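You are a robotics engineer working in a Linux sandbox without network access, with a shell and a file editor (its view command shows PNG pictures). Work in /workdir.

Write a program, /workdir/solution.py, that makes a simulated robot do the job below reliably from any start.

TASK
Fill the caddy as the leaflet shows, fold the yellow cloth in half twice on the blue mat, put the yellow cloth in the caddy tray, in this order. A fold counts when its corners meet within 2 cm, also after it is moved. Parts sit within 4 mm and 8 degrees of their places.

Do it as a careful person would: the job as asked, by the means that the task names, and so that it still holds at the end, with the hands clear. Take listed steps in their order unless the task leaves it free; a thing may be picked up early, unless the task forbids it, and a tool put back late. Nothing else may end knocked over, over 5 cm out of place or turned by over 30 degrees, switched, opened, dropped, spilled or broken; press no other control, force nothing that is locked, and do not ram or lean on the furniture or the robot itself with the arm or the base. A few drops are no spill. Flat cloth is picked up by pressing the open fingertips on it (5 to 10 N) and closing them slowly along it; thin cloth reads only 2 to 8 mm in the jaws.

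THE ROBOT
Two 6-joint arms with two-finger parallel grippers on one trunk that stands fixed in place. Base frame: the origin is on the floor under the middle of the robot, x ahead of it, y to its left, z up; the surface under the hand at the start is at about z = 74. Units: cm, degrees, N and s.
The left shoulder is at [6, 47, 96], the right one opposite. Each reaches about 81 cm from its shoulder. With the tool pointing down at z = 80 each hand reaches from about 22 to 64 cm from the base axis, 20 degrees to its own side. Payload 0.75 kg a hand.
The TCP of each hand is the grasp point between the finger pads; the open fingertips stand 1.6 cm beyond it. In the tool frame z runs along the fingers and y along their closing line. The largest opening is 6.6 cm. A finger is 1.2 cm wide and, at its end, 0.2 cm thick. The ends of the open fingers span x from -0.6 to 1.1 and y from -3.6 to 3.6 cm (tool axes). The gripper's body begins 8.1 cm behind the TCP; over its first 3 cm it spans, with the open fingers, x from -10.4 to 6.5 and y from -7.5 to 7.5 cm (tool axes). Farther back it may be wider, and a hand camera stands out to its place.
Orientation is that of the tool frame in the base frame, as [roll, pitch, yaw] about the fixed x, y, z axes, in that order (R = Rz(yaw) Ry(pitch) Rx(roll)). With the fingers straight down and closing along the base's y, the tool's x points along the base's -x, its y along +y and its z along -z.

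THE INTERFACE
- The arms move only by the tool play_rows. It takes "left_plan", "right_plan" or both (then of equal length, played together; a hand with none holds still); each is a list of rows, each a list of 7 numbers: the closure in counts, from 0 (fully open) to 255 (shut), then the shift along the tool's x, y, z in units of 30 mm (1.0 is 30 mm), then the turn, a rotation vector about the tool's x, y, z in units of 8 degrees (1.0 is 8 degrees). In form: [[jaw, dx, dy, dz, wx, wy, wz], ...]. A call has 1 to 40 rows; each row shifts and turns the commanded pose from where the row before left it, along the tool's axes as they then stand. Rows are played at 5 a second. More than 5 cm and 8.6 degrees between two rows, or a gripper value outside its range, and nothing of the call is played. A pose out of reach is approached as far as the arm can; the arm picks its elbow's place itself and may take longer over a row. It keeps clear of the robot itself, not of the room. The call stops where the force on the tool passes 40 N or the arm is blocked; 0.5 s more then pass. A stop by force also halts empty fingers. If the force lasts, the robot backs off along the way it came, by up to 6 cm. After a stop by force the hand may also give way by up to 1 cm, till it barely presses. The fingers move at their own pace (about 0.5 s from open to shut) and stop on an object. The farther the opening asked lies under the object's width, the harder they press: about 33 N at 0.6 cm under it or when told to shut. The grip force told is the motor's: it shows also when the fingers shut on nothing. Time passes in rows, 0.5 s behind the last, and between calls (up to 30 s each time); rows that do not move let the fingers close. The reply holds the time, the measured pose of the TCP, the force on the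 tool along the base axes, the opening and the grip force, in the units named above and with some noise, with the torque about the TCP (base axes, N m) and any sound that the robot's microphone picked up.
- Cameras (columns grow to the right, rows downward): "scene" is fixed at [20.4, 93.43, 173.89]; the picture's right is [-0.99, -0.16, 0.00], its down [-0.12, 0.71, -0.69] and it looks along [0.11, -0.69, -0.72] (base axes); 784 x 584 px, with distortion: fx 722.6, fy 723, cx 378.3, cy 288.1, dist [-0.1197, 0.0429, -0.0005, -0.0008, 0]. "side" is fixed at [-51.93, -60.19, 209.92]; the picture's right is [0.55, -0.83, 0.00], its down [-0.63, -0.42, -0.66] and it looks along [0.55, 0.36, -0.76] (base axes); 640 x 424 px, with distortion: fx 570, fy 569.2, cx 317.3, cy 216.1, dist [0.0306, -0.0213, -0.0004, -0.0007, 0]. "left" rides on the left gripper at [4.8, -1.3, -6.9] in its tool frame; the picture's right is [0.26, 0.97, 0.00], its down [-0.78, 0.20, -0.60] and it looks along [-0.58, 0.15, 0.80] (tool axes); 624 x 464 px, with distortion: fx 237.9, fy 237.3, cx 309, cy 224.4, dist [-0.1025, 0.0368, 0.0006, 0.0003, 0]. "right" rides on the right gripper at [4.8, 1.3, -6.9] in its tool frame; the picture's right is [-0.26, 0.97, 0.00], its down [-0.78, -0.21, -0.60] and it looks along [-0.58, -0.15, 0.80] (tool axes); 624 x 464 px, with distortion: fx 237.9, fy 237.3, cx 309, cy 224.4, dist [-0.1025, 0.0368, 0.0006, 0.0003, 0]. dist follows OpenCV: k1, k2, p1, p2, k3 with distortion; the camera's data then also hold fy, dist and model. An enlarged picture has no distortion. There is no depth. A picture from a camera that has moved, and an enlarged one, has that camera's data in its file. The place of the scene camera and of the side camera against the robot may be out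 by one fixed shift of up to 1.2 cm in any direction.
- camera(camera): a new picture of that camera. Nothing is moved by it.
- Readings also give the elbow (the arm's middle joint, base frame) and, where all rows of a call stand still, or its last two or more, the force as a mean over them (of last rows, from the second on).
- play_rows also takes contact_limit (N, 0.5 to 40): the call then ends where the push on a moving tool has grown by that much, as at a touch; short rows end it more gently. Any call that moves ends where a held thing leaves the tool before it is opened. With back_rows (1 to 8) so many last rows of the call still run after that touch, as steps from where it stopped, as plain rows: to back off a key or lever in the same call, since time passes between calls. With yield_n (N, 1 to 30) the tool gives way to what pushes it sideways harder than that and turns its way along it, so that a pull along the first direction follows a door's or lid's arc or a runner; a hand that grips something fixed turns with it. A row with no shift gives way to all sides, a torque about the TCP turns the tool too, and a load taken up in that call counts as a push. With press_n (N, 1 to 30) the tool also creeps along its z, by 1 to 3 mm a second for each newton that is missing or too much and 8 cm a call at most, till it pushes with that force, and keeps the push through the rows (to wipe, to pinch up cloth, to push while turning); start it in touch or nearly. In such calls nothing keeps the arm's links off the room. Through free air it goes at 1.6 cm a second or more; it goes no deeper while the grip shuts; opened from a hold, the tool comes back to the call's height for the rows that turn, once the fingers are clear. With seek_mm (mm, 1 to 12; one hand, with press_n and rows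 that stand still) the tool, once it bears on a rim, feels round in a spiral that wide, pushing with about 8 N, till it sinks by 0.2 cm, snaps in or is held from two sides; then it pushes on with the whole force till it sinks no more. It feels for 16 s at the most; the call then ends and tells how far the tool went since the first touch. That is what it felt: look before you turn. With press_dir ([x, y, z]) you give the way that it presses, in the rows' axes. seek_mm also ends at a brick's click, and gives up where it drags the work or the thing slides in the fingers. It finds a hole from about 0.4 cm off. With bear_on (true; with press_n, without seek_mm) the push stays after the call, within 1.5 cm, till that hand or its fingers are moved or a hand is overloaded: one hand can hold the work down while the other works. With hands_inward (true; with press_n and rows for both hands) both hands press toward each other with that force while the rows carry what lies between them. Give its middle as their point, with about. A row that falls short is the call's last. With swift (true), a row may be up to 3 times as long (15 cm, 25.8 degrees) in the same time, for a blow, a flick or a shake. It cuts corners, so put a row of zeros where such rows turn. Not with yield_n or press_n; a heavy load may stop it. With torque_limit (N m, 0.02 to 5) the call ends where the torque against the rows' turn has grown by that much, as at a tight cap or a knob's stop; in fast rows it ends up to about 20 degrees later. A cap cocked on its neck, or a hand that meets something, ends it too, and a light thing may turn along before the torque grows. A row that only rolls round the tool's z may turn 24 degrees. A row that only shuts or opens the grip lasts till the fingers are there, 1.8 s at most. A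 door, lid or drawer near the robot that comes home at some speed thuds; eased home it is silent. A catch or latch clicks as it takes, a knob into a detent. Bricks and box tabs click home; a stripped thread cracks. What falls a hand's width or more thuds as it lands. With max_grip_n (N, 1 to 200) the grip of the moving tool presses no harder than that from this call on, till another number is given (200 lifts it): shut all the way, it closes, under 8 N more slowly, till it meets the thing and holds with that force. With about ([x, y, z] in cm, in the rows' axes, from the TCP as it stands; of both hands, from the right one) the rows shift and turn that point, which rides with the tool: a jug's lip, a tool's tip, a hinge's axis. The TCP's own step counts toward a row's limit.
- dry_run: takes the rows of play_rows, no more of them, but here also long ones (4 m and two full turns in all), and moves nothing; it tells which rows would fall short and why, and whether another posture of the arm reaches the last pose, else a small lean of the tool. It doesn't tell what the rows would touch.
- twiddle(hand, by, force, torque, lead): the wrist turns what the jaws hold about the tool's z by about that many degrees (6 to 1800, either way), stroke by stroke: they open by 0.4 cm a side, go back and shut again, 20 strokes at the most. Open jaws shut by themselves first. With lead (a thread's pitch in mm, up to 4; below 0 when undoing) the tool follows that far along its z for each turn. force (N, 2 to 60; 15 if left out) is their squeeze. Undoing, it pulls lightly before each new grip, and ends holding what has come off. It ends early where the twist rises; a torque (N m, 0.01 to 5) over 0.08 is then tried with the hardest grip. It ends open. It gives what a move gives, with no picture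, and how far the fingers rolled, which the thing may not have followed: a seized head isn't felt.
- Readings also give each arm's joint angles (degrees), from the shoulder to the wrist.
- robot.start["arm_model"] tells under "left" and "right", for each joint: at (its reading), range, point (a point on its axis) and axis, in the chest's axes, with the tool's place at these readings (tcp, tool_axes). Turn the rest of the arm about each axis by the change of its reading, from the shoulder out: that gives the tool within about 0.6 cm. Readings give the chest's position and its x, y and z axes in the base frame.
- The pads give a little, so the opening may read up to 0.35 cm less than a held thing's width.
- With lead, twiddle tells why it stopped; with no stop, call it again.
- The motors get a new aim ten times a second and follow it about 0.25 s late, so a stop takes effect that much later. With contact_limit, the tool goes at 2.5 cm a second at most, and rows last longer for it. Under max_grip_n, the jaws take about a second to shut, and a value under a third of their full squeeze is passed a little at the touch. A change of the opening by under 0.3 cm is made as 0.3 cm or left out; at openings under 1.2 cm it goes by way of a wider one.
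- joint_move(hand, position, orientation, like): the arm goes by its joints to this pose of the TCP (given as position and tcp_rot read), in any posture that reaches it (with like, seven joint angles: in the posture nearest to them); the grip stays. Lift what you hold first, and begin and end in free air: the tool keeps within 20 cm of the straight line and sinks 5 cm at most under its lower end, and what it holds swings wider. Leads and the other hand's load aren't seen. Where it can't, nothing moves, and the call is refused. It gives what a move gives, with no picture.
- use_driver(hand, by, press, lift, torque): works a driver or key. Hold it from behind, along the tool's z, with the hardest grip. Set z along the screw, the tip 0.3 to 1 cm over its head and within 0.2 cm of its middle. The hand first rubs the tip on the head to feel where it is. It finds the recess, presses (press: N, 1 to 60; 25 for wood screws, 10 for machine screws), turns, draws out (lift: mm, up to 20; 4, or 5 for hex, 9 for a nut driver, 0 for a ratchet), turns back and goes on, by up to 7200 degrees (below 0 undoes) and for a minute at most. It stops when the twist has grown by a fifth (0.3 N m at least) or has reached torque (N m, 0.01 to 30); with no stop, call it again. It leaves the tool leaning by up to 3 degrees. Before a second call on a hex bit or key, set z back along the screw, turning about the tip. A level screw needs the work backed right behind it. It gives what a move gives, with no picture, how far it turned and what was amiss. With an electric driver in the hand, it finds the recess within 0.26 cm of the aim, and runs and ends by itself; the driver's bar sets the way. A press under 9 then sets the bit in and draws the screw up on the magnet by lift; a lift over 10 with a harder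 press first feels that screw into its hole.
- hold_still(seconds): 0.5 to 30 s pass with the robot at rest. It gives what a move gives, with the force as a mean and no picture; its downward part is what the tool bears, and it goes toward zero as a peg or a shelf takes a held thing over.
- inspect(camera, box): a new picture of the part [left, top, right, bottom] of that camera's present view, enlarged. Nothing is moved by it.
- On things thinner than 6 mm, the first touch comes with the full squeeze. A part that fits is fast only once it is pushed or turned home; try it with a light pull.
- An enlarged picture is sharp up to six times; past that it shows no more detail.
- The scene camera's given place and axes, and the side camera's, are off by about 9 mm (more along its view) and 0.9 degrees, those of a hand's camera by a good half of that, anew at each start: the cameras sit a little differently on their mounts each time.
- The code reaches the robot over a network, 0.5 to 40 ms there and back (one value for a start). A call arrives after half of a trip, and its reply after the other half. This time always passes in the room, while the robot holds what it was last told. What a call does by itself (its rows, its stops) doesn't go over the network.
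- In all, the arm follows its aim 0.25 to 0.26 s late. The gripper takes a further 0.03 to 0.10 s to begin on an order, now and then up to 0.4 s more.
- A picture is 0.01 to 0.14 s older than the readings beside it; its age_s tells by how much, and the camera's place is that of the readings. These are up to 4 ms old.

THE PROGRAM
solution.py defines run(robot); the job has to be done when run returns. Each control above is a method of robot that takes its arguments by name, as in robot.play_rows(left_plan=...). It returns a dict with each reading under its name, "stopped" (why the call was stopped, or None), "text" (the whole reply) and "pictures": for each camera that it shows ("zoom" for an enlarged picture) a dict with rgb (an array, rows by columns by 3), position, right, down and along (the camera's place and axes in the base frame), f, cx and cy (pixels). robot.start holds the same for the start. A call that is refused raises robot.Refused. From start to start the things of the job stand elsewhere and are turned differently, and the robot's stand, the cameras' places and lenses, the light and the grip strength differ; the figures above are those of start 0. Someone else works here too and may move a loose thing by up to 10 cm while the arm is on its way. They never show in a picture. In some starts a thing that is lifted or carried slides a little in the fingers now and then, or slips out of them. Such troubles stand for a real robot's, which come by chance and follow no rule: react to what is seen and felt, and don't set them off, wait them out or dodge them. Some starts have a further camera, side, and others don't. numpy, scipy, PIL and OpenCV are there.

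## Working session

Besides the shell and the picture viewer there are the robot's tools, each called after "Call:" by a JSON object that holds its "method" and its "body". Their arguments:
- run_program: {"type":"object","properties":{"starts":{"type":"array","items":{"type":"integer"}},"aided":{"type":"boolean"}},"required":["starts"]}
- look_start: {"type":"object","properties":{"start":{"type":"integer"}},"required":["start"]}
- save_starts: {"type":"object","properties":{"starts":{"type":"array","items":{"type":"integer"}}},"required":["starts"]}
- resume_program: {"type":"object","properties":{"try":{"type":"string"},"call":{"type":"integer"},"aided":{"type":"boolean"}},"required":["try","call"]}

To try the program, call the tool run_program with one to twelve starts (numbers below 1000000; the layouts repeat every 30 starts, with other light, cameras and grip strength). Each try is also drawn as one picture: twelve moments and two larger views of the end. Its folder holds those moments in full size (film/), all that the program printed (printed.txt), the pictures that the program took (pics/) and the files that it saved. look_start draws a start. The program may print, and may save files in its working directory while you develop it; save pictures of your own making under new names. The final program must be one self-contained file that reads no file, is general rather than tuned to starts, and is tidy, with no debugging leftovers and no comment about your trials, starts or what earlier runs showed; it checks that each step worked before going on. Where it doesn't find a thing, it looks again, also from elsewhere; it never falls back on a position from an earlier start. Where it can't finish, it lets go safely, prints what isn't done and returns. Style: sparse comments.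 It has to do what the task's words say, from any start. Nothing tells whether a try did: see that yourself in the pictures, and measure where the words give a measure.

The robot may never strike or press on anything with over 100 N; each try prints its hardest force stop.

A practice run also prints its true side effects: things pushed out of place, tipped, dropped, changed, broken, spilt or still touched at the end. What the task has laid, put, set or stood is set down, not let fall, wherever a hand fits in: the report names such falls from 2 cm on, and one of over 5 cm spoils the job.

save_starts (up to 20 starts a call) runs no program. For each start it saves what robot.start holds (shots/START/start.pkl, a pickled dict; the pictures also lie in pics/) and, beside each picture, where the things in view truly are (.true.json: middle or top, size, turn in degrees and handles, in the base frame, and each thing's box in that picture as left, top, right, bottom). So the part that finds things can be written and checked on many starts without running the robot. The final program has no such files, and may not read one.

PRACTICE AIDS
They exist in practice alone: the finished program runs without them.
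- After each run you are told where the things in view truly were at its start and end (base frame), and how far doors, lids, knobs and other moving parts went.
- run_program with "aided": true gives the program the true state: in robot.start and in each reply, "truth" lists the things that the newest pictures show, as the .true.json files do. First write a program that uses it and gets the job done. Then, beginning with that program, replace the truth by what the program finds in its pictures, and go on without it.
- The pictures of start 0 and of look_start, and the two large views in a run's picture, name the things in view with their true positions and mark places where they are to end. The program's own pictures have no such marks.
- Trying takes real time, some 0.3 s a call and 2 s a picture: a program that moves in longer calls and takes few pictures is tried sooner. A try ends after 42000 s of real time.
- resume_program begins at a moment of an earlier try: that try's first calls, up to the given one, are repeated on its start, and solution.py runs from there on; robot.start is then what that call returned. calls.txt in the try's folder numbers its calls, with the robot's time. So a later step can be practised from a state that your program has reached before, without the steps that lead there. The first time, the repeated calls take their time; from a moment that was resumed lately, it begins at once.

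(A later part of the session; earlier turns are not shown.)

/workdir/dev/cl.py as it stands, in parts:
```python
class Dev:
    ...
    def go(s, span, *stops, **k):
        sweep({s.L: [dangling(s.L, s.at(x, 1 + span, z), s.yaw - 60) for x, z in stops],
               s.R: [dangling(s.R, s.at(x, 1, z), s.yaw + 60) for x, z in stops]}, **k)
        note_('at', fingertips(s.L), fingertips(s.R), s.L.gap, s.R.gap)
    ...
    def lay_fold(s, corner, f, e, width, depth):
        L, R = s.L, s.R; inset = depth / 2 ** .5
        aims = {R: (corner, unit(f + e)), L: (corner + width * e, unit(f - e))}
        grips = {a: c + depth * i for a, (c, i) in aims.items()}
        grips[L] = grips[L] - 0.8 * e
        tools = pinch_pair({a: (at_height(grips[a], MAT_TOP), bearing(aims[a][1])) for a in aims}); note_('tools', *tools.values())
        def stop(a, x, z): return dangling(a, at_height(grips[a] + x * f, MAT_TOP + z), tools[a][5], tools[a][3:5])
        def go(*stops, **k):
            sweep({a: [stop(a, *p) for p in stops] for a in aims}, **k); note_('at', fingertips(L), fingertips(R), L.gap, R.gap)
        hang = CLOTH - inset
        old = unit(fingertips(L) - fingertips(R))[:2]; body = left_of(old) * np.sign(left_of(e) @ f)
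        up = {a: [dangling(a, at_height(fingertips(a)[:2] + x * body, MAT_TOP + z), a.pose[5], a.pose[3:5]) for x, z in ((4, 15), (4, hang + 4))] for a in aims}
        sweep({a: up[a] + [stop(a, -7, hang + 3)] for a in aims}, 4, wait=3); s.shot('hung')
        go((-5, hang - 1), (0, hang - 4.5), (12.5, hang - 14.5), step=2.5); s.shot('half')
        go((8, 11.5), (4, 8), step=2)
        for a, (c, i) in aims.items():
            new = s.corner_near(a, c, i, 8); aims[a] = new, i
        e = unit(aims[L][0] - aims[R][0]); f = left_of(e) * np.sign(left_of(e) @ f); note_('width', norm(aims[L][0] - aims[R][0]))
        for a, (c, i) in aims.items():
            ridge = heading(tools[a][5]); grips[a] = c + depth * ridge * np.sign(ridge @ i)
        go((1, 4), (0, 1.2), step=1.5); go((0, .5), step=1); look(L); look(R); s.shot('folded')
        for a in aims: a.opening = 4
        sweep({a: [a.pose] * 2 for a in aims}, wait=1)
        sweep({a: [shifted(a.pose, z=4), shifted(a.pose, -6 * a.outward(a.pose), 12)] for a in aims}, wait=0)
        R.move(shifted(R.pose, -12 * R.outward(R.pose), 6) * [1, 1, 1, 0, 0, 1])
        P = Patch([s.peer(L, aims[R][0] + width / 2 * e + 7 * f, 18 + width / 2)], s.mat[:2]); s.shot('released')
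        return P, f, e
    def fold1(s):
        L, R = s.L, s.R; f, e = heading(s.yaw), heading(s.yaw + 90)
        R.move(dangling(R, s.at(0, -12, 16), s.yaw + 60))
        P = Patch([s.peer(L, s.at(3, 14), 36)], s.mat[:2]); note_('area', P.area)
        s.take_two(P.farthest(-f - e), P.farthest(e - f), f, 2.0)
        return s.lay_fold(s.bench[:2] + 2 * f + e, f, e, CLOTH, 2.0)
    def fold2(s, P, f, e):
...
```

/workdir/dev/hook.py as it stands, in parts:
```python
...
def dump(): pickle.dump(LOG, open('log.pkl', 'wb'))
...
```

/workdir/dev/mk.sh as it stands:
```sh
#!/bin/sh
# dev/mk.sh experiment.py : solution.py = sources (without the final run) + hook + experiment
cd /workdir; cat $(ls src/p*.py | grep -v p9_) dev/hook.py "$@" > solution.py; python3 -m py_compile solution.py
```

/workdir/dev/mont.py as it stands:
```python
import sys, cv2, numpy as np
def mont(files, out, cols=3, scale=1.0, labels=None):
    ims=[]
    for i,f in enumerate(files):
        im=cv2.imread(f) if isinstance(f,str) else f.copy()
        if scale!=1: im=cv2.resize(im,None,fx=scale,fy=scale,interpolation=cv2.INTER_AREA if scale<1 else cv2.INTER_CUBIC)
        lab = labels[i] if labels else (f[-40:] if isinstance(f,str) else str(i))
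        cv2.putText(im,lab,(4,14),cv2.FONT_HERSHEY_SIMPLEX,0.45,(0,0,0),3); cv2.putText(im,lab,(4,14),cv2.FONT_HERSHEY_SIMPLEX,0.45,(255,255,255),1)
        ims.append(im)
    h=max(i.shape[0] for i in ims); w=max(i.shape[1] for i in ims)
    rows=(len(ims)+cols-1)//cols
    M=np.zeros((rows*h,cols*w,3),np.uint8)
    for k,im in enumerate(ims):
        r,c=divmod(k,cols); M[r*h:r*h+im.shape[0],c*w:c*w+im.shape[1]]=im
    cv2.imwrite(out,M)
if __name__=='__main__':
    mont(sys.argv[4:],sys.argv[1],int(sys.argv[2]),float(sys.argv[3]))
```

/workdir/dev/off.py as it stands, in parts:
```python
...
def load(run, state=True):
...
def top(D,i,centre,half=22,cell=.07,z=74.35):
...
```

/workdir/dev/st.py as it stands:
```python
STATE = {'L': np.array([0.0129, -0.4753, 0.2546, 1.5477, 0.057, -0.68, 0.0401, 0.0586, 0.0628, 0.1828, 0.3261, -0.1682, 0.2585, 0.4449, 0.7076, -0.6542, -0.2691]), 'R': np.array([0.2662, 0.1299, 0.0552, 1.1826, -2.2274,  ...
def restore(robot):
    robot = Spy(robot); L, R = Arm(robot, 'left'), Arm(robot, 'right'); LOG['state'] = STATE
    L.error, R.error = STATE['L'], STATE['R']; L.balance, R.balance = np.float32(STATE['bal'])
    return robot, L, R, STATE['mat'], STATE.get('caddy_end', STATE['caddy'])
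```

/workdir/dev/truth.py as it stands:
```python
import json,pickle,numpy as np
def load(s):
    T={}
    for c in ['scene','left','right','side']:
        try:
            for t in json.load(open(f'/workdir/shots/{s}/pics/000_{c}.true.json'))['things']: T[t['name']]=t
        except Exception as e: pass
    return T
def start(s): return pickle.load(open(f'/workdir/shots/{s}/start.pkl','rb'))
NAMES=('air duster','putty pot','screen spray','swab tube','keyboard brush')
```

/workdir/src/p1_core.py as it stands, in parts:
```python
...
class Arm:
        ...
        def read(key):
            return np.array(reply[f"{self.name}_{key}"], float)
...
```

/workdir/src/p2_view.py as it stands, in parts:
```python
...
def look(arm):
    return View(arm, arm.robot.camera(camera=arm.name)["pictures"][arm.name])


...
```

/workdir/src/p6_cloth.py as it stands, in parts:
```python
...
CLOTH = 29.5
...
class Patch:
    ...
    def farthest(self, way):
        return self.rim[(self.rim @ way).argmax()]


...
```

```bash
cd /workdir && cat src/p5_caddy.py dev/x4.py dev/off.py dev/pics.py dev/state.py
```

```text
# ---------------------------------------------------------------- filling the caddy

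def block(*spans):
    ticks = [np.linspace(low, high, int((high - low) / 1.7) + 2) for low, high in spans]
    return np.stack(np.meshgrid(*ticks), -1).reshape(-1, 3)


HAND_BODY = np.concatenate([block((-1.9, 2.4), (-7.5, 7.5), (-9.8, -7)), block((3, 6.7), (-2.4, 2.4), (-9.3, -7)),
                            block((-3.6, 2.5), (-3, 3), (-22, -10)), block((-10.6, -4), (-2.4, 2.4), (-14, -9.7))])


def hand_points(opening):
    fingers = [(x * min(0.6 + 0.42 * d, 2.8), side * (opening / 2 + y * np.clip(0.55 * d - 0.2, 0.2, 2.5)), 1.6 - d)
               for d in np.arange(0, 8.5, 0.9) for x in (-1, 0, 1) for y in (0, 1) for side in (-1, 1)]
    return np.concatenate([fingers, HAND_BODY])


def holding(point, yaw, tilt):
    """The pose that has the point between its fingertips, with a level closing line."""
    return shifted(pose(point, point[2], yaw, tilt * heading(yaw)), -0.4 * np.sin(np.radians(tilt)) * heading(yaw))


def backed(tool, distance):
    return np.r_[tool[:3] - distance * pose_frame(tool)[:3, 2], tool[3:]]


def grip_height(item):
    return max(4.6, item.shoulder - 1.8)


Grasp = namedtuple("Grasp", "arm tilt take put room")


class Filling:
    def __init__(self, survey):
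        self.left, self.right = survey.arms
        self.caddy = survey.caddy
        self.spots, self.seated = {}, []
        for item in ITEMS:
            spot = find_item(survey.views, item, self.caddy, 42)
            if spot is not None:
                self.spots[item] = at_height(spot, TABLE)

    def well(self, item):
        return placed(self.caddy, [item.well, WELL_ROW, FLOOR])

    def room(self, arm, tool, hand, item):
        """Least distance from these points of the hand, and from the forearm, to all but the item."""
        matrix = pose_frame(tool)
        wrist = backed(tool, arm.HAND)[:3]
        forearm = wrist - at_height(np.outer(range(0, 25, 3), arm.outward(wrist)), 4)
        points = np.concatenate([hand @ matrix[:3, :3].T + matrix[:3, 3], forearm])
        xy, z = points[:, :2], points[:, 2]
        local = placed(np.array([0, 0, -self.caddy[2]]), xy - self.caddy[:2])
        outside = (np.abs(local) - CADDY_SIZE / 2).max(1)
        gaps = [z - TABLE, np.maximum(xy[:, 0] - 18.5, z - 83),
                np.maximum(np.abs(outside + 0.25) - 0.25, z - WALL_TOP),
                np.max([outside, WELL_ROW - 3 - local[:, 1], z - RIM], 0) + 0.7]
        for other, spot in self.spots.items():
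            if other is not item:
                gaps += [np.maximum(norm(xy - spot[:2]) - width / 2, z - spot[2] - top)
                         for width, top in ((other.width, other.shoulder), (other.cap_width, other.height))]
        return np.min(gaps)

    def best_yaw(self, arm, item, foot, tilt, spare, wanted):
        hand, best = hand_points(min(item.width + spare, arm.OPEN)), (-9, None)
        for turn in sorted(range(-140, 141, 10), key=abs):
            tool = holding(foot + [0, 0, grip_height(item)], bearing(arm.outward(foot)) + turn, tilt)
            path = tool, backed(tool, 3), backed(tool, 6), backed(tool, 10)
            if arm.reaches(tool, 59.8) and arm.reaches(path[-1], 59.8):
                room = min(wanted, *(self.room(arm, p, hand, item) for p in path)) - abs(turn) / 600
                best = max(best, (room, tool[5]), key=lambda option: option[0])
        return best

    def plan(self, item, source, target):
        options = []
        for arm in (self.right, self.left):
            for tilt in range(0, 69, 4):
                put_room, put = self.best_yaw(arm, item, target, tilt, 0.5, 0.9)
                if put is not None:
                    take_room, take = self.best_yaw(arm, item, source, tilt, 2.0, 1.5)
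                    if take is not None:
                        options.append(Grasp(arm, tilt, take, put, min(put_room, 0.6 * take_room)))
        return max(options, key=lambda grasp: grasp.room - grasp.tilt / 200, default=None)

    def overview(self, arm, point, distance=36, turn=0):
        park(self.left if arm is self.right else self.right)
        ahead = arm.outward(point)
        stances = [facing(at_height(point, TABLE + 3), distance, bearing(ahead) + turn, tilt * ahead)
                   for tilt in range(10, 51, 5)]
        travel(arm, next((s for s in stances if arm.reaches(s, 57)), within_reach(arm, stances[0])))
        view = look(arm)
        caddy = track_caddy(view, self.caddy)
        if caddy is not None:
            self.caddy = caddy
        return view

    def pick(self, item, grasp):
        arm, spot = grasp.arm, self.spots[item]
        park(self.left if arm is self.right else self.right)
        arm.opening = arm.OPEN
        tool = holding(spot + [0, 0, grip_height(item)], grasp.take, grasp.tilt)
        travel(arm, backed(tool, 10))
        seen = find_item([look(arm)], item, spot, 1.2, spot[2])
        if seen is None:
            raise Trouble(f"the {item.name} is no longer where it stood")
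        if norm(seen - spot[:2]) > 0.7:
            tool, spot = shifted(tool, seen - spot[:2]), at_height(seen, spot[2])
        arm.opening = min(item.width + 2.0, arm.OPEN)
        arm.move(backed(tool, 7), backed(tool, 1), step=2.5, wait=1)
        arm.settle(tool, 0.15, 5, height=0.2)
        foot = (np.linalg.inv(arm.tool) @ [*spot, 1])[:3] * [1, 0, 1]
        arm.jaws(item.width - 0.2, rows=5, wait=1)
        arm.jaws(0)
        note_('grip', arm.gap, arm.grip, seen - spot[:2], foot); LOG['ev'].append((NCALL[0], item.name, foot, arm.tool))
        if abs(arm.gap - item.width) > 0.6:
            raise Trouble(f"the {item.name} was not gripped")
        return foot

    def carry(self, item, grasp, foot, target):
        arm = grasp.arm
        tool = holding(target, grasp.put, grasp.tilt)
        tool[:3] = target - pose_frame(tool)[:3, :3] @ foot
        rim = at_height(item.width / 2 * heading(np.arange(0, 360, 45)), 0) @ arm.tool[:3, :3] + foot
        hand = np.concatenate([hand_points(item.width), rim])
        for lift in range(6, 16):
            top = arm.pose[2] + lift
            stops = raised(arm.pose, top), arm.unwound(raised(tool, top))
            if all(self.room(arm, p, hand, item) > 2 for p in np.linspace(*stops, 30)):
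                break
        arm.move(*stops, shifted(tool, z=1), step=2.5, wait=1)
        return tool

    def seat(self, item, grasp, foot):
        """Dip the tipped item's low edge into the well, draw it against the wall and right it."""
        arm, well, ahead = grasp.arm, self.well(item), heading(grasp.put)
        self.carry(item, grasp, foot, at_height(well, RIM + 1))

        def footed(forward, aside, z, tip):
            tool = holding(well, grasp.put, grasp.tilt + tip)
            tool[:3] = at_height(well[:2] + forward * ahead + aside * left_of(ahead), RIM + z)
            tool[:3] -= pose_frame(tool)[:3, :3] @ foot
            return tool

        def depth():
            return RIM - (arm.tool @ [*foot, 1])[2]

        def rep(tag):
            d = (arm.tool @ [*foot, 1])[:3] - well; note_(tag, np.array([d[:2] @ ahead, d[:2] @ left_of(ahead), d[2] - 2.6]), arm.gap, arm.force); look(arm)
        for aside, sweep in ((0, 0.25), (0.2, 0.5), (-0.2, 0.5)):
            arm.settle(footed(sweep + 0.1, aside, 0.9, 9), 0.12, 5, foot, 0.3)
            rep('hover')
            arm.move(footed(sweep, aside, -0.5, 9), footed(0, aside + 0.1, -0.7, 9),
                     footed(-sweep, aside - 0.1, -0.9, 9), footed(-sweep / 2, aside, -1.7, 0),
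                     step=0.15, turn=1.5, wait=1)
            rep('dipped')
            if depth() > 0.7:
                break
        arm.move(shifted(arm.pose, z=depth() - 3.0), step=0.4, wait=1)
        rep('down')
        arm.jaws(item.width + 0.5, rows=2)
        arm.move(backed(arm.pose, 10), step=2.5)
        arm.opening = arm.OPEN

    def fill(self):
        for item in ITEMS:
            views = [self.overview(self.right, self.spots[item], 30, turn) for turn in (35, -35)]
            for other in ITEMS[ITEMS.index(item):]:
                seen = find_item(views, other, self.spots[other], 12)
                if seen is not None:
                    if other is item or norm(seen - self.spots[other][:2]) > .4: note_('again', other.name, seen - self.spots[other][:2])
                    self.spots[other] = at_height(seen, TABLE)
            grasp = self.plan(item, self.spots[item], self.well(item))
            note_(item.name, grasp and (grasp.arm.name, np.array(grasp[1:])))
            if grasp is None or grasp.room < -0.35:
                continue
            foot = self.pick(item, grasp)
            self.seat(item, grasp, foot)
            old = self.caddy
            view = self.overview(grasp.arm, placed(self.caddy, [0, 5]))
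            self.spots[item] = self.well(item)
            seen = find_item([view], item, self.well(item), 1.2, FLOOR)
            note_('done', self.caddy - old, None if seen is None else seen - self.well(item)[:2], TRUTH[item.name]['foot_top_z'], TRUTH[item.name]['tilt'])

def run(robot):
    robot = Spy(robot); L, R = Arm(robot, 'left'), Arm(robot, 'right')
    try:
        s = survey_table(robot, L, R)
        LOG['state'] = dict(L=L.error, R=R.error, mat=s.mat, caddy=s.caddy, bal=(L.balance, R.balance))
        F = Filling(s); F.fill(); LOG['state']['caddy_end'] = F.caddy
        park(L); park(R); print('t', NOW[0], round(time.time() - T0))
    except Trouble as e: print(e)
    finally: dump()
import sys, glob, pickle, os
sys.path.insert(0,'/workdir/dev')
exec(''.join(open(f).read() for f in sorted(glob.glob('/workdir/src/p*.py'))))
from mont import mont
import truth as TR
np.set_printoptions(precision=2,suppress=True,linewidth=200)
class Rb: pass
def load(run, state=True):
    run = sorted(glob.glob('/workdir/runs/'+run))[-1]
    D=pickle.load(open(run+'/log.pkl','rb')); rb=Rb(); rb.start=D['start']
    arms={n:Arm(rb,n) for n in ('left','right')}
    if state and 'state' in D: arms['left'].error=D['state']['L']; arms['right'].error=D['state']['R']
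    if state and 'bal' in D.get('state',{}): arms['left'].balance,arms['right'].balance=D['state']['bal']
    fs=[f for f in sorted(glob.glob(run+'/pics/*.png')) if '/000_' not in f]
    def view(i):
        l=D['views'][i]; a=arms[l['cam']]; a.note(l['reply'])
        v=View(a,dict(l['pic'],rgb=cv2.imread(fs[i])[...,::-1].copy())); v.call=l['call']; v.truth={t['name']:t for t in l['reply'].get('truth') or []}; v.tool=a.tool; v.log=l; v.file=fs[i]
        return v
    D.update(arms=arms,view=view,n=len(D['views']),files=fs,run=run)
    return D
def bgr(v): return cv2.imread(v.file)
def dots(im,px,col=(0,0,255),r=1,k=1):
    for p in np.reshape(px,(-1,2)):
        if np.abs(p).max()<5000: cv2.circle(im,(int((p[0]*k+(k-1)/2)*16),int((p[1]*k+(k-1)/2)*16)),int(r*16),col,-1,cv2.LINE_AA,4)
def top(D,i,centre,half=22,cell=.07,z=74.35):
    l=D['views'][i]; sp=grid((0,0),half,cell); sp=np.stack([centre[0]-sp[...,1],centre[1]-sp[...,0]],-1)
    if l['cam'] in D['arms']: v=D['view'](i); cam=v.frame
    else: v=View(D['arms']['left'],dict(l['pic'],rgb=cv2.imread(D['files'][i]))); cam=v.reading
    im=np.uint8(sample(cv2.imread(D['files'][i]),v.project(at_height(sp,z),cam)))
    for t in l['reply'].get('truth') or []:
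        if t['name']=='yellow cloth':
            for n,c in enumerate(t['own_corners']):
                p=(int((centre[1]-c[1]+half)/cell),int((centre[0]-c[0]+half)/cell)); cv2.circle(im,p,2,(0,0,255),-1); cv2.putText(im,str(n),p,0,.5,(0,0,255))
    return im
import sys,glob,cv2
sys.path.insert(0,'/workdir/dev')
from mont import mont
run=sorted(glob.glob('/workdir/runs/'+sys.argv[1]+'*'))[-1]
fs=[f for f in sorted(glob.glob(run+'/pics/*.png')) if '/000_' not in f]
sel=eval('fs[%s]'%sys.argv[2]) if ':' in sys.argv[2] else [fs[int(i)] for i in sys.argv[2].split(',')]
cols=int(sys.argv[3]); w=int(sys.argv[4]) if len(sys.argv)>4 else 1260//cols
ims=[cv2.imread(f) for f in sel]
ims=[cv2.resize(i,(w,w*3//4),interpolation=cv2.INTER_AREA) for i in ims]
mont(ims,'/workdir/view/a.png',cols,1,['%d '%fs.index(f)+f.split('/')[-1][:-4] for f in sel]); print(len(fs))
import sys,pickle,glob,numpy as np
S=pickle.load(open(glob.glob('/workdir/runs/'+sys.argv[1])[0]+'/log.pkl','rb'))['state']
print('STATE = {'+', '.join('%r: np.array(%r)'%(k,np.asarray(v,float).round(4).tolist()) for k,v in S.items())+'}')
print('''def restore(robot):
    robot = Spy(robot); L, R = Arm(robot, 'left'), Arm(robot, 'right'); LOG['state'] = STATE
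    L.error, R.error = STATE['L'], STATE['R']; L.balance, R.balance = np.float32(STATE['bal'])
    return robot, L, R, STATE['mat'], STATE.get('caddy_end', STATE['caddy'])''')
```

Call:
{"method": "resume_program", "body": {"try": "016_start0", "call": 201, "aided": true}}

```text
start 0: the program ran to its end; ended at 472 s after 107 calls; force stops 2, the hardest at 40 N; side effects: none; picture: runs/020_start0/film.png
truly, at the start (base frame, cm): air duster middle [32.5, -5.3, 79.9], turned -26.0 degrees; putty pot middle [27.5, -19.3, 76.8], turned 145.0 degrees; screen spray middle [33.4, -12.1, 79.3], turned 169.0 degrees; swab tube middle [28.5, -10.8, 78.0], turned -97.0 degrees; keyboard brush middle [26.7, -27.7, 77.8], turned -112.0 degrees; yellow cloth middle [53.8, 16.8, 76.0], its own corners [[41.8, 19.5, 75.6], [45.9, 15.8, 74.3], [55.4, 5.0, 74.3], [58.7, 21.7, 77.6]], 29% lying open; blue mat top [50.5, 17.5, 74.2], turned -100.0 degrees; caddy tray top [46.5, -17.3, 74.4], turned -100.0 degrees; caddy middle [49.5, -17.8, 75.5], turned -100.0 degrees
truly, at the end (base frame, cm): air duster middle [60.3, -11.9, 80.3], turned -81.0 degrees; putty pot middle [59.4, -17.2, 77.2], turned 153.0 degrees; screen spray middle [58.6, -22.1, 79.7], turned -127.0 degrees; swab tube middle [57.8, -26.3, 78.4], turned -74.0 degrees; keyboard brush middle [57.2, -30.1, 78.2], turned -94.0 degrees; yellow cloth middle [48.5, -11.0, 75.9], its own corners [[48.2, -3.8, 77.2], [38.6, -25.2, 74.5], [49.6, -6.3, 74.9], [51.1, 5.5, 74.3]], 43% lying open; blue mat top [50.5, 17.5, 74.2], turned -100.0 degrees; caddy tray top [45.6, -18.2, 74.4], turned -100.0 degrees; caddy middle [48.5, -18.7, 75.5], turned -100.0 degrees; leaflet middle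 [77.9, -18.1, 87.3], turned -106.0 degrees; fan carton middle [50.7, 51.4, 75.2], turned -93.0 degrees; white spares box right front ear middle [47.6, 60.8, 74.1], turned to -0.0 degrees (shut 90.0, open 0.0); white spares box right side middle [57.3, 59.1, 74.1], turned to 0.0 degrees (shut 90.0, open 0.0); white spares box inner wall middle [45.0, 73.7, 74.1], turned to 0.0 degrees (shut 90.0, open 0.0); white spares box wall top middle [47.5, 73.3, 74.1], turned to -0.0 degrees (shut 90.0, open 0.0)
truly, parts that move: white spares box right back ear turns from 90 (shut) to 0 (open) degrees: 0 at the start, 0 to 0 on the way, 0 at the end; white spares box right side turns from 90 (shut) to 0 (open) degrees: 0 at the start, 0 to 0 on the way, 0 at the end; white spares box right lid wing turns from 90 (shut) to 0 (open) degrees: 0 at the start, 0 to 0 on the way, 0 at the end; white spares box right front ear turns from 90 (shut) to 0 (open) degrees: -0 at the start, -0 to -0 on the way, -0 at the end; white spares box inner wall turns from 90 (shut) to 0 (open) degrees: 0 at the start, 0 to 0 on the way, 0 at the end; white spares box wall top turns from 90 (shut) to 0 (open) degrees: -0 at the start, -0 to -0 on the way, -0 at the end
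t 471.8 293
```

```bash
cd /workdir && cut -c1-230 runs/020_start0/log.txt; ls runs/020_start0/pics/*.png | wc -l; ls runs/020_start0/pics/*scene.png
```

```text
[0 328 6] bench [31.86  3.31 -9.  ]
[3 332 9] area 678.7600000000001
[6 336 12] corner right [38.21  1.06] [ 0.  -0.4] 107.80773873181573 1.0 [[37.8, 0.4, 74.4], [40.1, 29.3, 75.0], [57.2, 30.3, 76.2], [62.1, 2.9, 74.3]]
[9 340 15] pressed right [39.57  2.2  75.73  6.11  5.16 40.17] [0.08 0.03 0.22] [-3.4 -6.8 10.3]
[11 342 21] STOP play_rows stopped in row 4 (right hand): the held thing left the tool; the commanded pose is now the measured one
[12 344 25] closed [0.08 0.12 0.31] 1.33 0.5 lifted [-0.02  0.07  2.5 ] 0.22 32.6
[15 346 28] corner left [39.81 28.86] [-0.8 -1. ] 112.94144057618789 1.0 [[38.3, 0.8, 78.7], [39.6, 28.4, 75.0], [56.8, 30.2, 76.1], [62.2, 2.9, 74.3]]
[18 349 35] pressed left [ 41.1   27.33  75.75   0.     0.   -49.83] [ 0.08 -0.18  0.22] [-0.7 -0.1 11.7]
[21 357 51] closed [ 0.06 -0.15  0.23] 0.19 32.7 lifted [-0.32  0.1   1.61] 0.19 32.8
[22 357 52] tools [35.43  5.03 75.73  6.47  4.7  36.  ] [ 39.66  30.71  75.75   0.    -0.   -54.  ]
[24 361 61] SHOT hung True [[27.0, 4.5, 107.4], [31.7, 32.3, 105.9], [34.4, 30.8, 78.6], [32.0, 2.1, 81.5]] 0.14 107.7 {}
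[25 365 68] at [51.54 28.54 87.28] [47.21  3.31 87.6 ] 0.19 0.22
[26 365 69] SHOT half True [[45.4, 1.3, 89.1], [50.6, 29.0, 87.8], [36.3, 30.8, 74.3], [33.4, 1.7, 74.5]] 0.58 89.4 {}
[27 367 72] at [43.87 30.11 82.24] [39.91  4.46 82.16] 0.19 0.22
[28 367 73] corner right [34.19  2.38] [ 0.2 -1.6] 129.0759320870719 0.4666666666666667 [[38.3, 2.8, 84.0], [42.9, 30.6, 82.7], [36.1, 30.9, 74.3], [33.4, 1.8, 74.6]]
[29 367 74] corner left [36.41 31.32] [-2.2 -1.8] 99.00710699860628 1.0 [[38.3, 2.8, 84.0], [42.9, 30.6, 82.7], [36.1, 30.9, 74.3], [33.4, 1.8, 74.6]]
[29 367 74] width 29.02144306080042
[30 369 79] at [37.85 29.61 75.61] [35.89  3.47 75.63] 0.19 0.22
[31 370 81] at [37.54 29.77 74.69] [35.85  3.66 74.66] 0.19 0.22
[34 370 83] SHOT folded True [[34.3, 2.2, 76.7], [36.6, 30.4, 75.1], [36.5, 31.3, 74.3], [33.5, 2.0, 74.3]] 0.46 76.7 {}
[40 377 95] SHOT released True [[31.8, 3.4, 75.7], [35.7, 29.6, 74.3], [36.2, 31.3, 74.3], [32.5, 2.7, 74.4]] 0.47 76.7 {}
[43 381 98] corner right [33.21  3.26] [0.8 0.2] 123.9422302426997 0.6 [[31.8, 3.4, 75.7], [35.7, 29.6, 74.3], [36.2, 31.3, 74.3], [32.5, 2.7, 74.4]]
[44 383 99] STOP play_rows stopped in row 4 (right hand): the force on the tool passed its limit at 40 N (the readings are from after the stop) (hand on the other arm); the commanded pose is now the measured one
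[46 385 103] STOP play_rows stopped in row 3 (right hand): the force on the tool passed its limit at 40 N (the readings are from after the stop) (hand on the other arm); the commanded pose is now the measured one
[47 387 104] pressed right [34.42  4.29 75.38 35.55 18.33 27.27] [0.95 1.38 4.45] [0.8 1.3 3. ]
[50 391 107] closed [1.01 1.4  4.41] 0.0 25.8 lifted [0.69 0.58 3.86] 0.0 26.2
[53 392 109] corner right [32.81  3.26] [-0.4  0. ] 108.54112470958316 1.0 [[31.8, 3.4, 75.7], [35.7, 29.6, 74.3], [36.2, 31.3, 74.3], [32.5, 2.7, 74.4]]
[57 397 112] pressed right [34.02  4.29 75.38 35.55 18.33 27.27] [-0.16 -0.11  2.21] [ 3.4  3.5 20.6]
[60 400 118] closed [-0.52 -0.64  2.37] 0.19 33.1 lifted [-0.22  0.01  2.25] 0.19 32.9
[63 402 122] corner left [46.41 -0.14] [ 0.  -0.8] 90.93986124316427 0.9333333333333333 [[32.6, 2.7, 74.4], [35.7, 29.8, 74.3], [36.2, 31.3, 74.3], [32.2, 2.6, 74.3]]
[66 406 131] pressed left [ 44.83   2.06  75.75   2.74  -2.91 313.27] [ 0.27 -0.2   0.17] [-4.1  5.6  9.2]
[69 414 158] closed [-0.14 -0.67  0.17] 0.25 13.2 lifted [-0.08  0.78  0.55] 0.25 13.9
[70 414 159] tools [42.62  7.21 75.22 34.2  33.68 44.56] [ 53.16  10.88  75.73   7.45  -2.92 338.56]
[72 418 171] SHOT hung True [[43.2, -0.4, 102.0], [45.6, 1.3, 76.9], [57.5, 6.0, 74.3], [56.4, 2.6, 93.6]] 0.11 106.7 {}
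[73 422 179] at [50.02 22.77 87.1 ] [40.5  19.98 87.28] 0.25 0.19
[74 422 179] SHOT half True [[38.8, 18.0, 86.0], [41.8, 4.3, 75.5], [58.2, 6.8, 75.5], [48.8, 17.1, 76.9]] 0.31 88.6 {}
[75 424 184] at [52.33 14.89 82.55] [42.14 11.98 81.66] 0.25 0.19
[76 424 185] corner right [42.59  5.78] [0.4 0. ] 109.27451068735061 0.8 [[40.3, 10.0, 80.5], [41.1, 5.0, 75.5], [58.2, 6.8, 75.5], [48.8, 17.4, 75.0]]
[77 424 186] corner left [61.6   7.94] [ 5.2 -1.8] 93.14001917646664 0.0 [[40.3, 10.0, 80.5], [41.1, 5.0, 75.5], [58.2, 6.8, 75.5], [48.8, 17.4, 75.0]]
[77 424 186] width 19.131289775724174
[78 426 194] at [58.31  8.   74.89] [45.64  7.05 76.32] 0.25 0.19
[79 428 199] at [58.66  7.89 74.79] [45.62  7.41 75.7 ] 0.25 0.19
[82 428 201] SHOT folded True [[44.4, 6.1, 74.3], [42.6, 5.4, 75.5], [58.2, 4.1, 75.4], [50.7, 15.0, 75.2]] 0.22 78.5 {}
[88 434 213] SHOT released True [[50.7, 3.3, 74.9], [41.9, 4.8, 74.8], [61.7, 7.5, 75.2], [50.0, 15.6, 74.8]] 0.26 78.5 {}
[91 440 216] corner right [42.41  5.66] [0.2 0.4] 101.94065090967608 1.0 [[50.7, 3.3, 74.9], [41.9, 4.8, 74.8], [61.7, 7.5, 75.2], [50.0, 15.6, 74.8]]
[94 443 222] pressed right [43.75  7.34 75.61 14.95 18.78 51.47] [0.01 0.07 0.48] [-13.5 -17.1   9. ]
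[97 454 245] closed [0.2  0.11 0.46] 0.22 32.8 lifted [-0.35 -0.33  0.55] 0.22 33.2
[100 459 260] SHOT carried True [[49.8, -5.5, 75.9], [47.8, -16.6, 100.1], [50.7, -6.4, 75.8], [50.9, 5.4, 74.3]] 0.34 100.1 {}
[100 459 260] 0.22
[102 463 274] SHOT put True [[48.2, -3.8, 77.2], [38.1, -23.1, 78.1], [49.6, -6.3, 74.9], [51.1, 5.4, 74.3]] 0.41 79.7 {}
[107 472 293] SHOT end True [[48.2, -3.8, 77.2], [38.6, -25.2, 74.5], [49.6, -6.3, 74.9], [51.1, 5.5, 74.3]] 0.43 79.5 {}
41
runs/020_start0/pics/266_scene.png
runs/020_start0/pics/268_scene.png
runs/020_start0/pics/276_scene.png
runs/020_start0/pics/282_scene.png
runs/020_start0/pics/316_scene.png
runs/020_start0/pics/318_scene.png
runs/020_start0/pics/326_scene.png
runs/020_start0/pics/332_scene.png
runs/020_start0/pics/345_scene.png
runs/020_start0/pics/347_scene.png
runs/020_start0/pics/352_scene.png
```

```bash
cd /workdir && python3 dev/pics.py 020 0:20 4
```

```text
41
```

View /workdir/view/a.png

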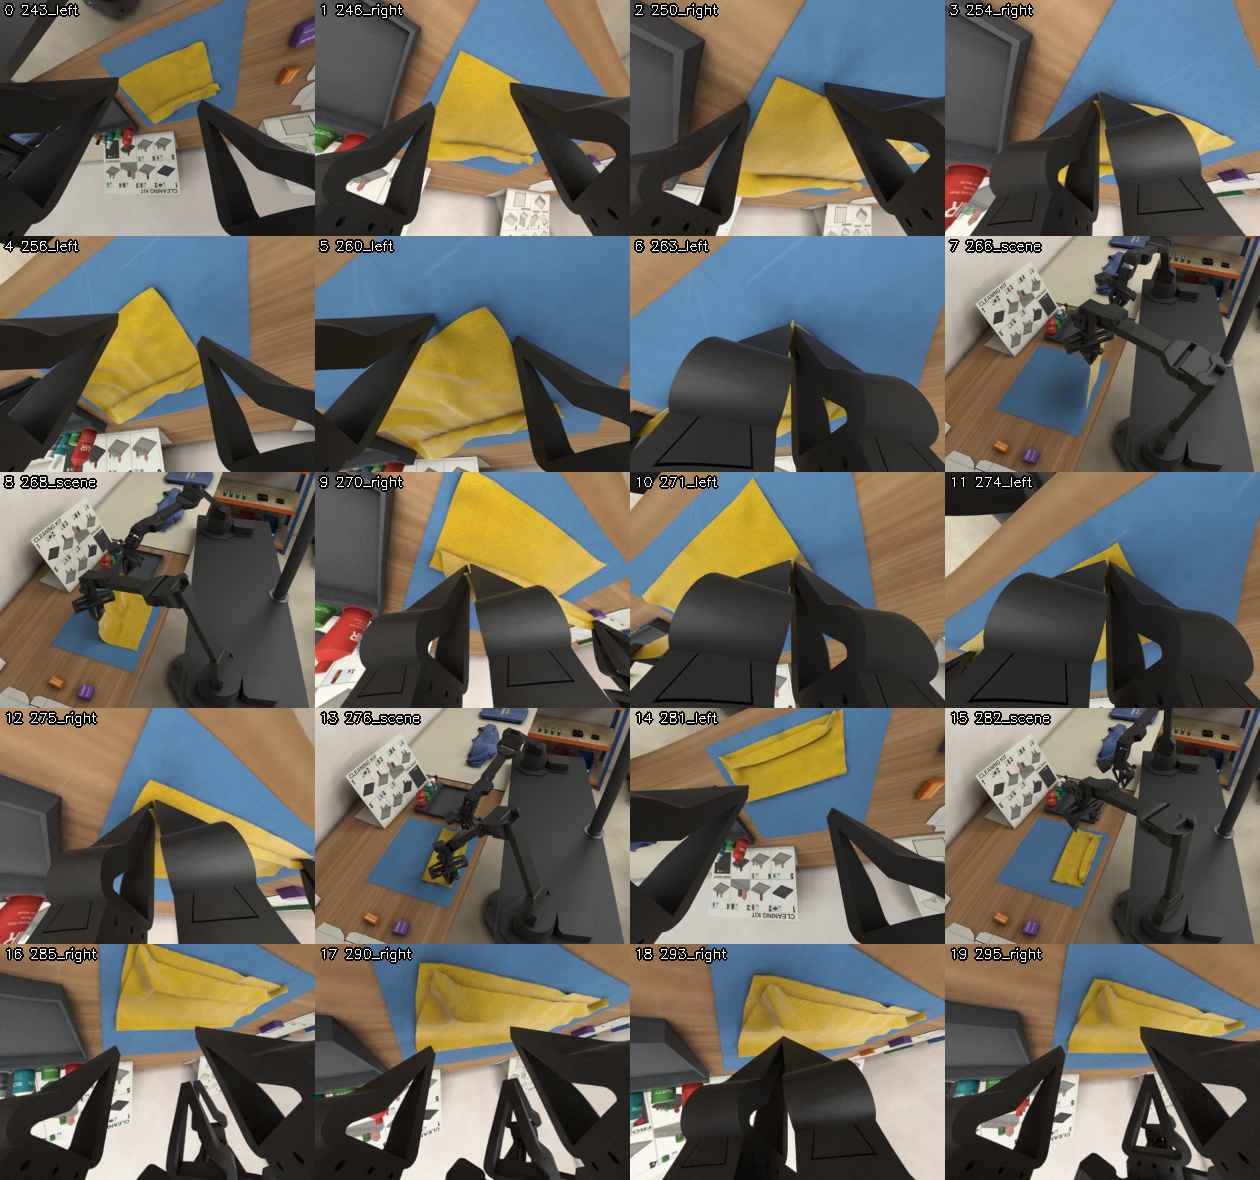

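```bash
cd /workdir && cat > /tmp/v.py <<'E'
exec(open('/workdir/dev/off.py').read())
D=load('020*')
ims=[top(D,i,(42,16),20,.065) for i in (9,10,14,15)]
mont(ims,'/workdir/view/a.png',2,1,['9','10','14','15'])
E
python3 /tmp/v.py
```

```text
(no output)
```

View /workdir/view/a.png

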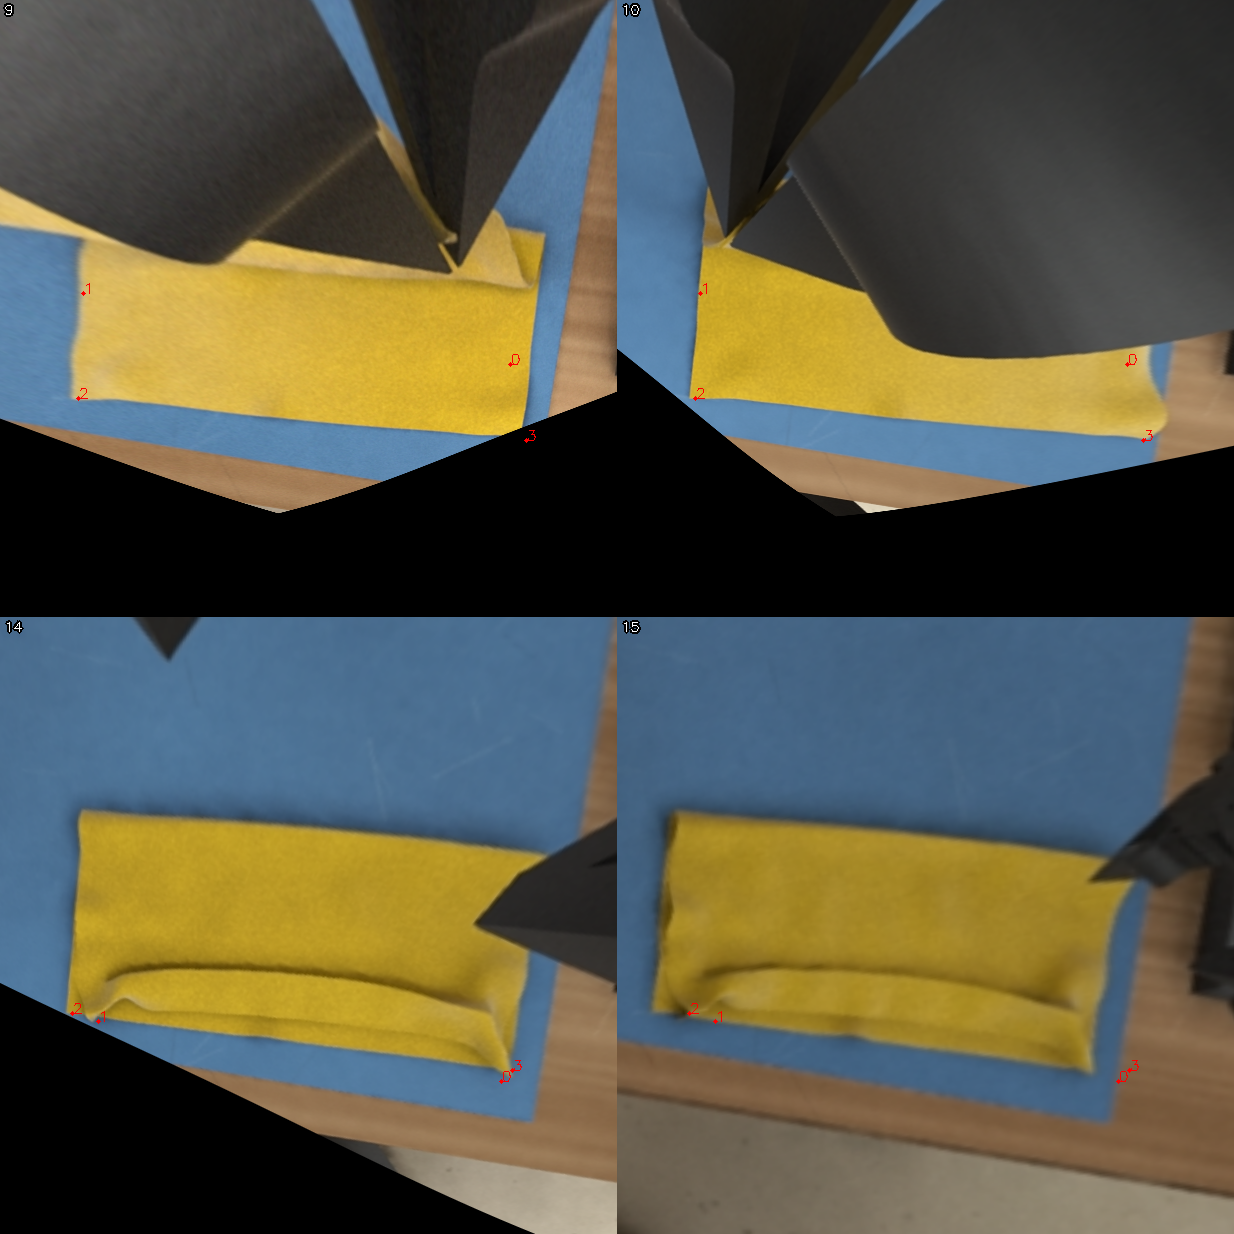

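```bash
cd /workdir && python3 - <<'E'
s=open('dev/cl.py').read()
s=s.replace("grips[L] = grips[L] - 0.8 * e","grips[L] = grips[L] - s.slack * e")
s=s.replace("def fold1(s):","def fold1(s, depth):").replace("P.farthest(e - f), f, 2.0)","P.farthest(e - f), f, depth)").replace("f, e, CLOTH, 2.0)","f, e, CLOTH, depth)")
s=s.replace("go((0, .5), step=1); look(L)","go((0, .8), step=1); look(L)").replace("a.opening = 4\n","a.opening = 2.5\n")
s=s.replace("go((8, 11.5), (4, 8), step=2)","go((8, 11.5), (2.5, 7.5), step=2)")
open('dev/cl.py','w').write(s)
E
cat > dev/x5.py <<'E'
def run(robot):
    d = Dev(*restore(robot)); L = d.L; d.slack = 0.2
    try:
        d.fold1(1.1)
    except Trouble as e: print(e)
    finally: dump(); print('t', NOW[0], round(time.time() - T0))
E
dev/mk.sh dev/st.py dev/cl.py dev/x5.py
```

```text
(no output)
```

Call:
{"method": "resume_program", "body": {"try": "016_start0", "call": 201, "aided": true}}

```text
start 0: the program ran to its end; ended at 371 s after 40 calls; force stops 0; side effects: none; picture: runs/021_start0/film.png
truly, at the start (base frame, cm): air duster middle [32.5, -5.3, 79.9], turned -26.0 degrees; putty pot middle [27.5, -19.3, 76.8], turned 145.0 degrees; screen spray middle [33.4, -12.1, 79.3], turned 169.0 degrees; swab tube middle [28.5, -10.8, 78.0], turned -97.0 degrees; keyboard brush middle [26.7, -27.7, 77.8], turned -112.0 degrees; yellow cloth middle [53.8, 16.8, 76.0], its own corners [[41.8, 19.5, 75.6], [45.9, 15.8, 74.3], [55.4, 5.0, 74.3], [58.7, 21.7, 77.6]], 29% lying open; blue mat top [50.5, 17.5, 74.2], turned -100.0 degrees; caddy tray top [46.5, -17.3, 74.4], turned -100.0 degrees; caddy middle [49.5, -17.8, 75.5], turned -100.0 degrees
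truly, at the end (base frame, cm): air duster middle [60.3, -11.9, 80.3], turned -81.0 degrees; putty pot middle [59.4, -17.2, 77.2], turned 153.0 degrees; screen spray middle [58.6, -22.1, 79.7], turned -127.0 degrees; swab tube middle [57.8, -26.3, 78.4], turned -74.0 degrees; keyboard brush middle [57.2, -30.1, 78.2], turned -94.0 degrees; yellow cloth middle [41.2, 16.7, 74.5], its own corners [[32.7, 3.1, 75.5], [36.8, 31.2, 74.6], [35.8, 32.3, 74.3], [32.4, 3.3, 74.5]], 51% lying open; blue mat top [50.5, 17.5, 74.2], turned -100.0 degrees; caddy tray top [45.6, -18.2, 74.4], turned -100.0 degrees; caddy middle [48.5, -18.7, 75.5], turned -100.0 degrees; fan carton middle [50.7, 51.4, 75.2], turned -93.0 degrees
truly, parts that move: white spares box right back ear turns from 90 (shut) to 0 (open) degrees: 0 at the start, 0 to 0 on the way, 0 at the end; white spares box right side turns from 90 (shut) to 0 (open) degrees: 0 at the start, 0 to 0 on the way, 0 at the end; white spares box right lid wing turns from 90 (shut) to 0 (open) degrees: 0 at the start, 0 to 0 on the way, 0 at the end; white spares box right front ear turns from 90 (shut) to 0 (open) degrees: -0 at the start, -0 to -0 on the way, -0 at the end; white spares box front wall turns from 90 (shut) to 0 (open) degrees: -0 at the start, -0 to -0 on the way, -0 at the end; white spares box wall top turns from 90 (shut) to 0 (open) degrees: -0 at the start, -0 to -0 on the way, -0 at the end; white spares box inner wall turns from 90 (shut) to 0 (open) degrees: 0 at the start, 0 to 0 on the way, 0 at the end
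t 370.8 93
```

```bash
cd /workdir && cut -c1-200 runs/021_start0/log.txt; python3 dev/pics.py 021 1:17 4
```

```text
[0 328 6] bench [31.86  3.31 -9.  ]
[3 332 9] area 678.6400000000001
[6 336 12] corner right [38.21  1.06] [ 0.  -0.4] 108.54112470958316 1.0 [[37.8, 0.4, 74.4], [40.1, 29.3, 75.0], [57.2, 30.3, 76.2], [62.1, 2.9, 74.3]]
[9 340 14] pressed right [38.88  1.62 75.73  6.11  5.16 40.17] [0.12 0.18 0.2 ] [-0.4 -1.1 12.7]
[12 343 23] closed [0.22 0.15 0.24] 0.22 32.9 lifted [-0.26 -0.26  1.11] 0.22 32.6
[15 344 27] corner left [40.21 29.46] [-0.4 -0.4] 118.80852839832754 1.0 [[37.7, 0.4, 76.0], [39.9, 29.0, 75.0], [57.0, 30.2, 76.2], [62.1, 2.9, 74.3]]
[18 348 35] pressed left [ 40.92  28.62  75.75   0.     0.   -49.83] [-0.02  0.    0.08] [-1.  -0.6 14.4]
[21 352 43] closed [-0.12 -0.02  0.09] 0.09 33.0 lifted [-0.11 -0.    1.75] 0.09 32.8
[22 352 44] tools [34.7   4.5  75.73  6.47  4.7  36.  ] [ 39.22  32.03  75.75   0.    -0.   -54.  ]
[24 356 58] SHOT hung True [[26.9, 4.7, 106.7], [32.5, 32.6, 106.1], [36.2, 32.3, 79.1], [33.2, 3.6, 80.3]] 0.17 107.4 {}
[25 359 66] at [51.31 29.87 87.87] [46.77  2.85 88.06] 0.06 0.22
[26 359 67] SHOT half True [[45.6, 1.6, 88.5], [51.4, 29.1, 87.9], [35.9, 32.3, 74.3], [32.7, 3.2, 74.6]] 0.59 89.3 {}
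[27 361 73] at [41.72 31.85 81.74] [37.58  4.29 81.78] 0.06 0.22
[28 361 74] corner right [32.99  3.78] [-1.  -0.2] 103.40742286521099 1.0 [[36.5, 3.2, 82.5], [41.8, 31.1, 81.8], [35.8, 32.3, 74.3], [32.7, 3.2, 74.6]]
[29 361 75] corner left [36.01 32.72] [-2.6 -0.4] 96.07356308753646 1.0 [[36.5, 3.2, 82.5], [41.8, 31.1, 81.8], [35.8, 32.3, 74.3], [32.7, 3.2, 74.6]]
[29 361 75] width 29.09343334983308
[30 363 81] at [36.67 31.69 75.54] [34.1   4.12 75.23] 0.06 0.22
[31 364 83] at [36.71 31.83 74.94] [33.79  4.6  75.07] 0.06 0.22
[34 364 85] SHOT folded True [[32.7, 3.6, 75.8], [36.8, 31.1, 75.0], [35.8, 32.3, 74.3], [32.4, 3.3, 74.5]] 0.51 76.2 {}
[40 371 93] SHOT released True [[32.7, 3.1, 75.5], [36.8, 31.2, 74.6], [35.8, 32.3, 74.3], [32.4, 3.3, 74.5]] 0.51 75.9 {}
16
```

View /workdir/view/a.png

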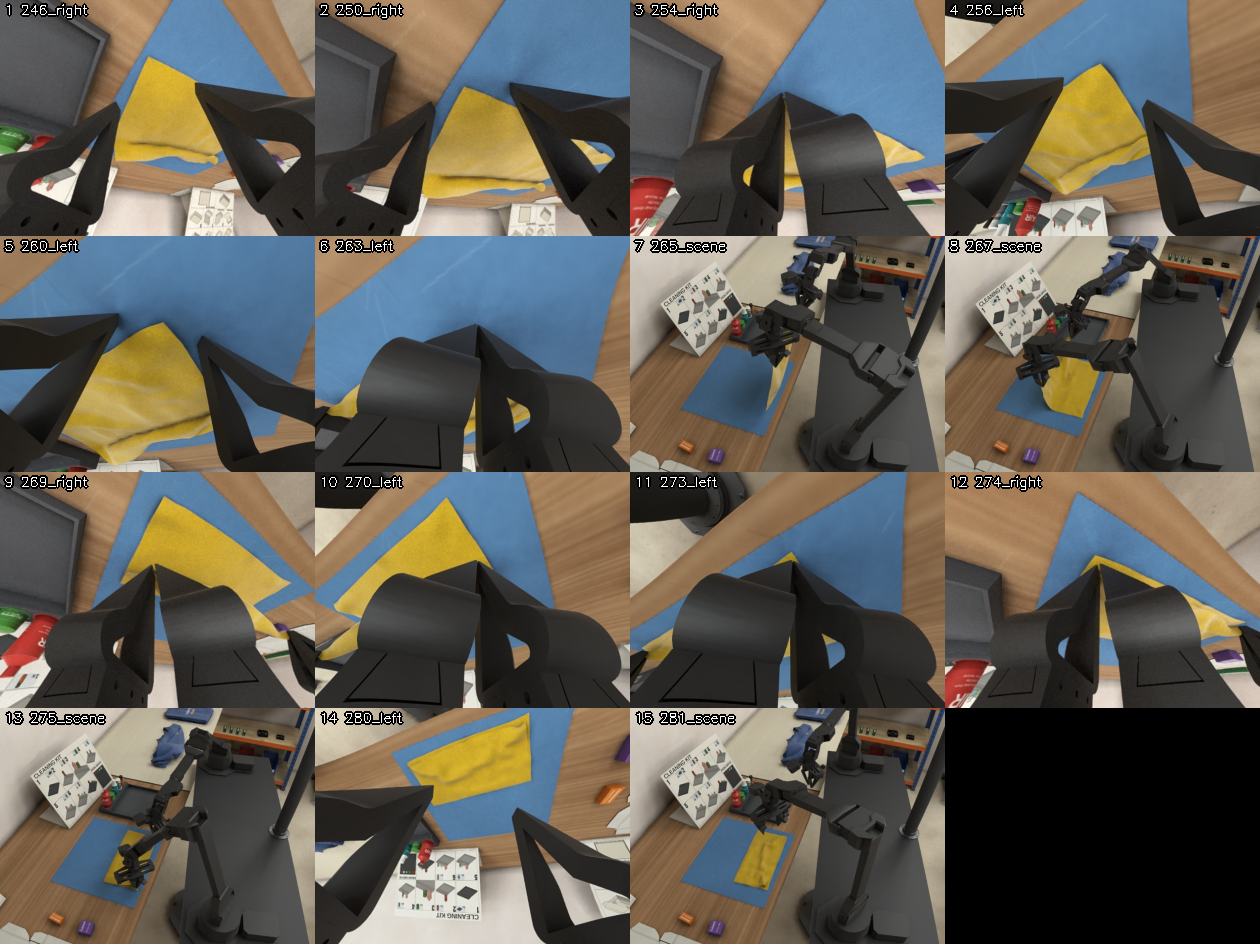

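```bash
cd /workdir && cat > dev/tv.py <<'E'
exec(open('/workdir/dev/off.py').read())
D=load(sys.argv[1]+'*'); ids=[int(i) for i in sys.argv[2].split(',')]; c=[float(v) for v in sys.argv[3].split(',')]
cols=min(len(ids),int(sys.argv[4]) if len(sys.argv)>4 else 3); w=min(1200//cols,500)
mont([top(D,i,c[:2],c[2],2*c[2]/w) for i in ids],'/workdir/view/a.png',cols,1,[str(i) for i in ids])
E
python3 dev/tv.py 021 14,15 42,17,19
```

```text
(no output)
```

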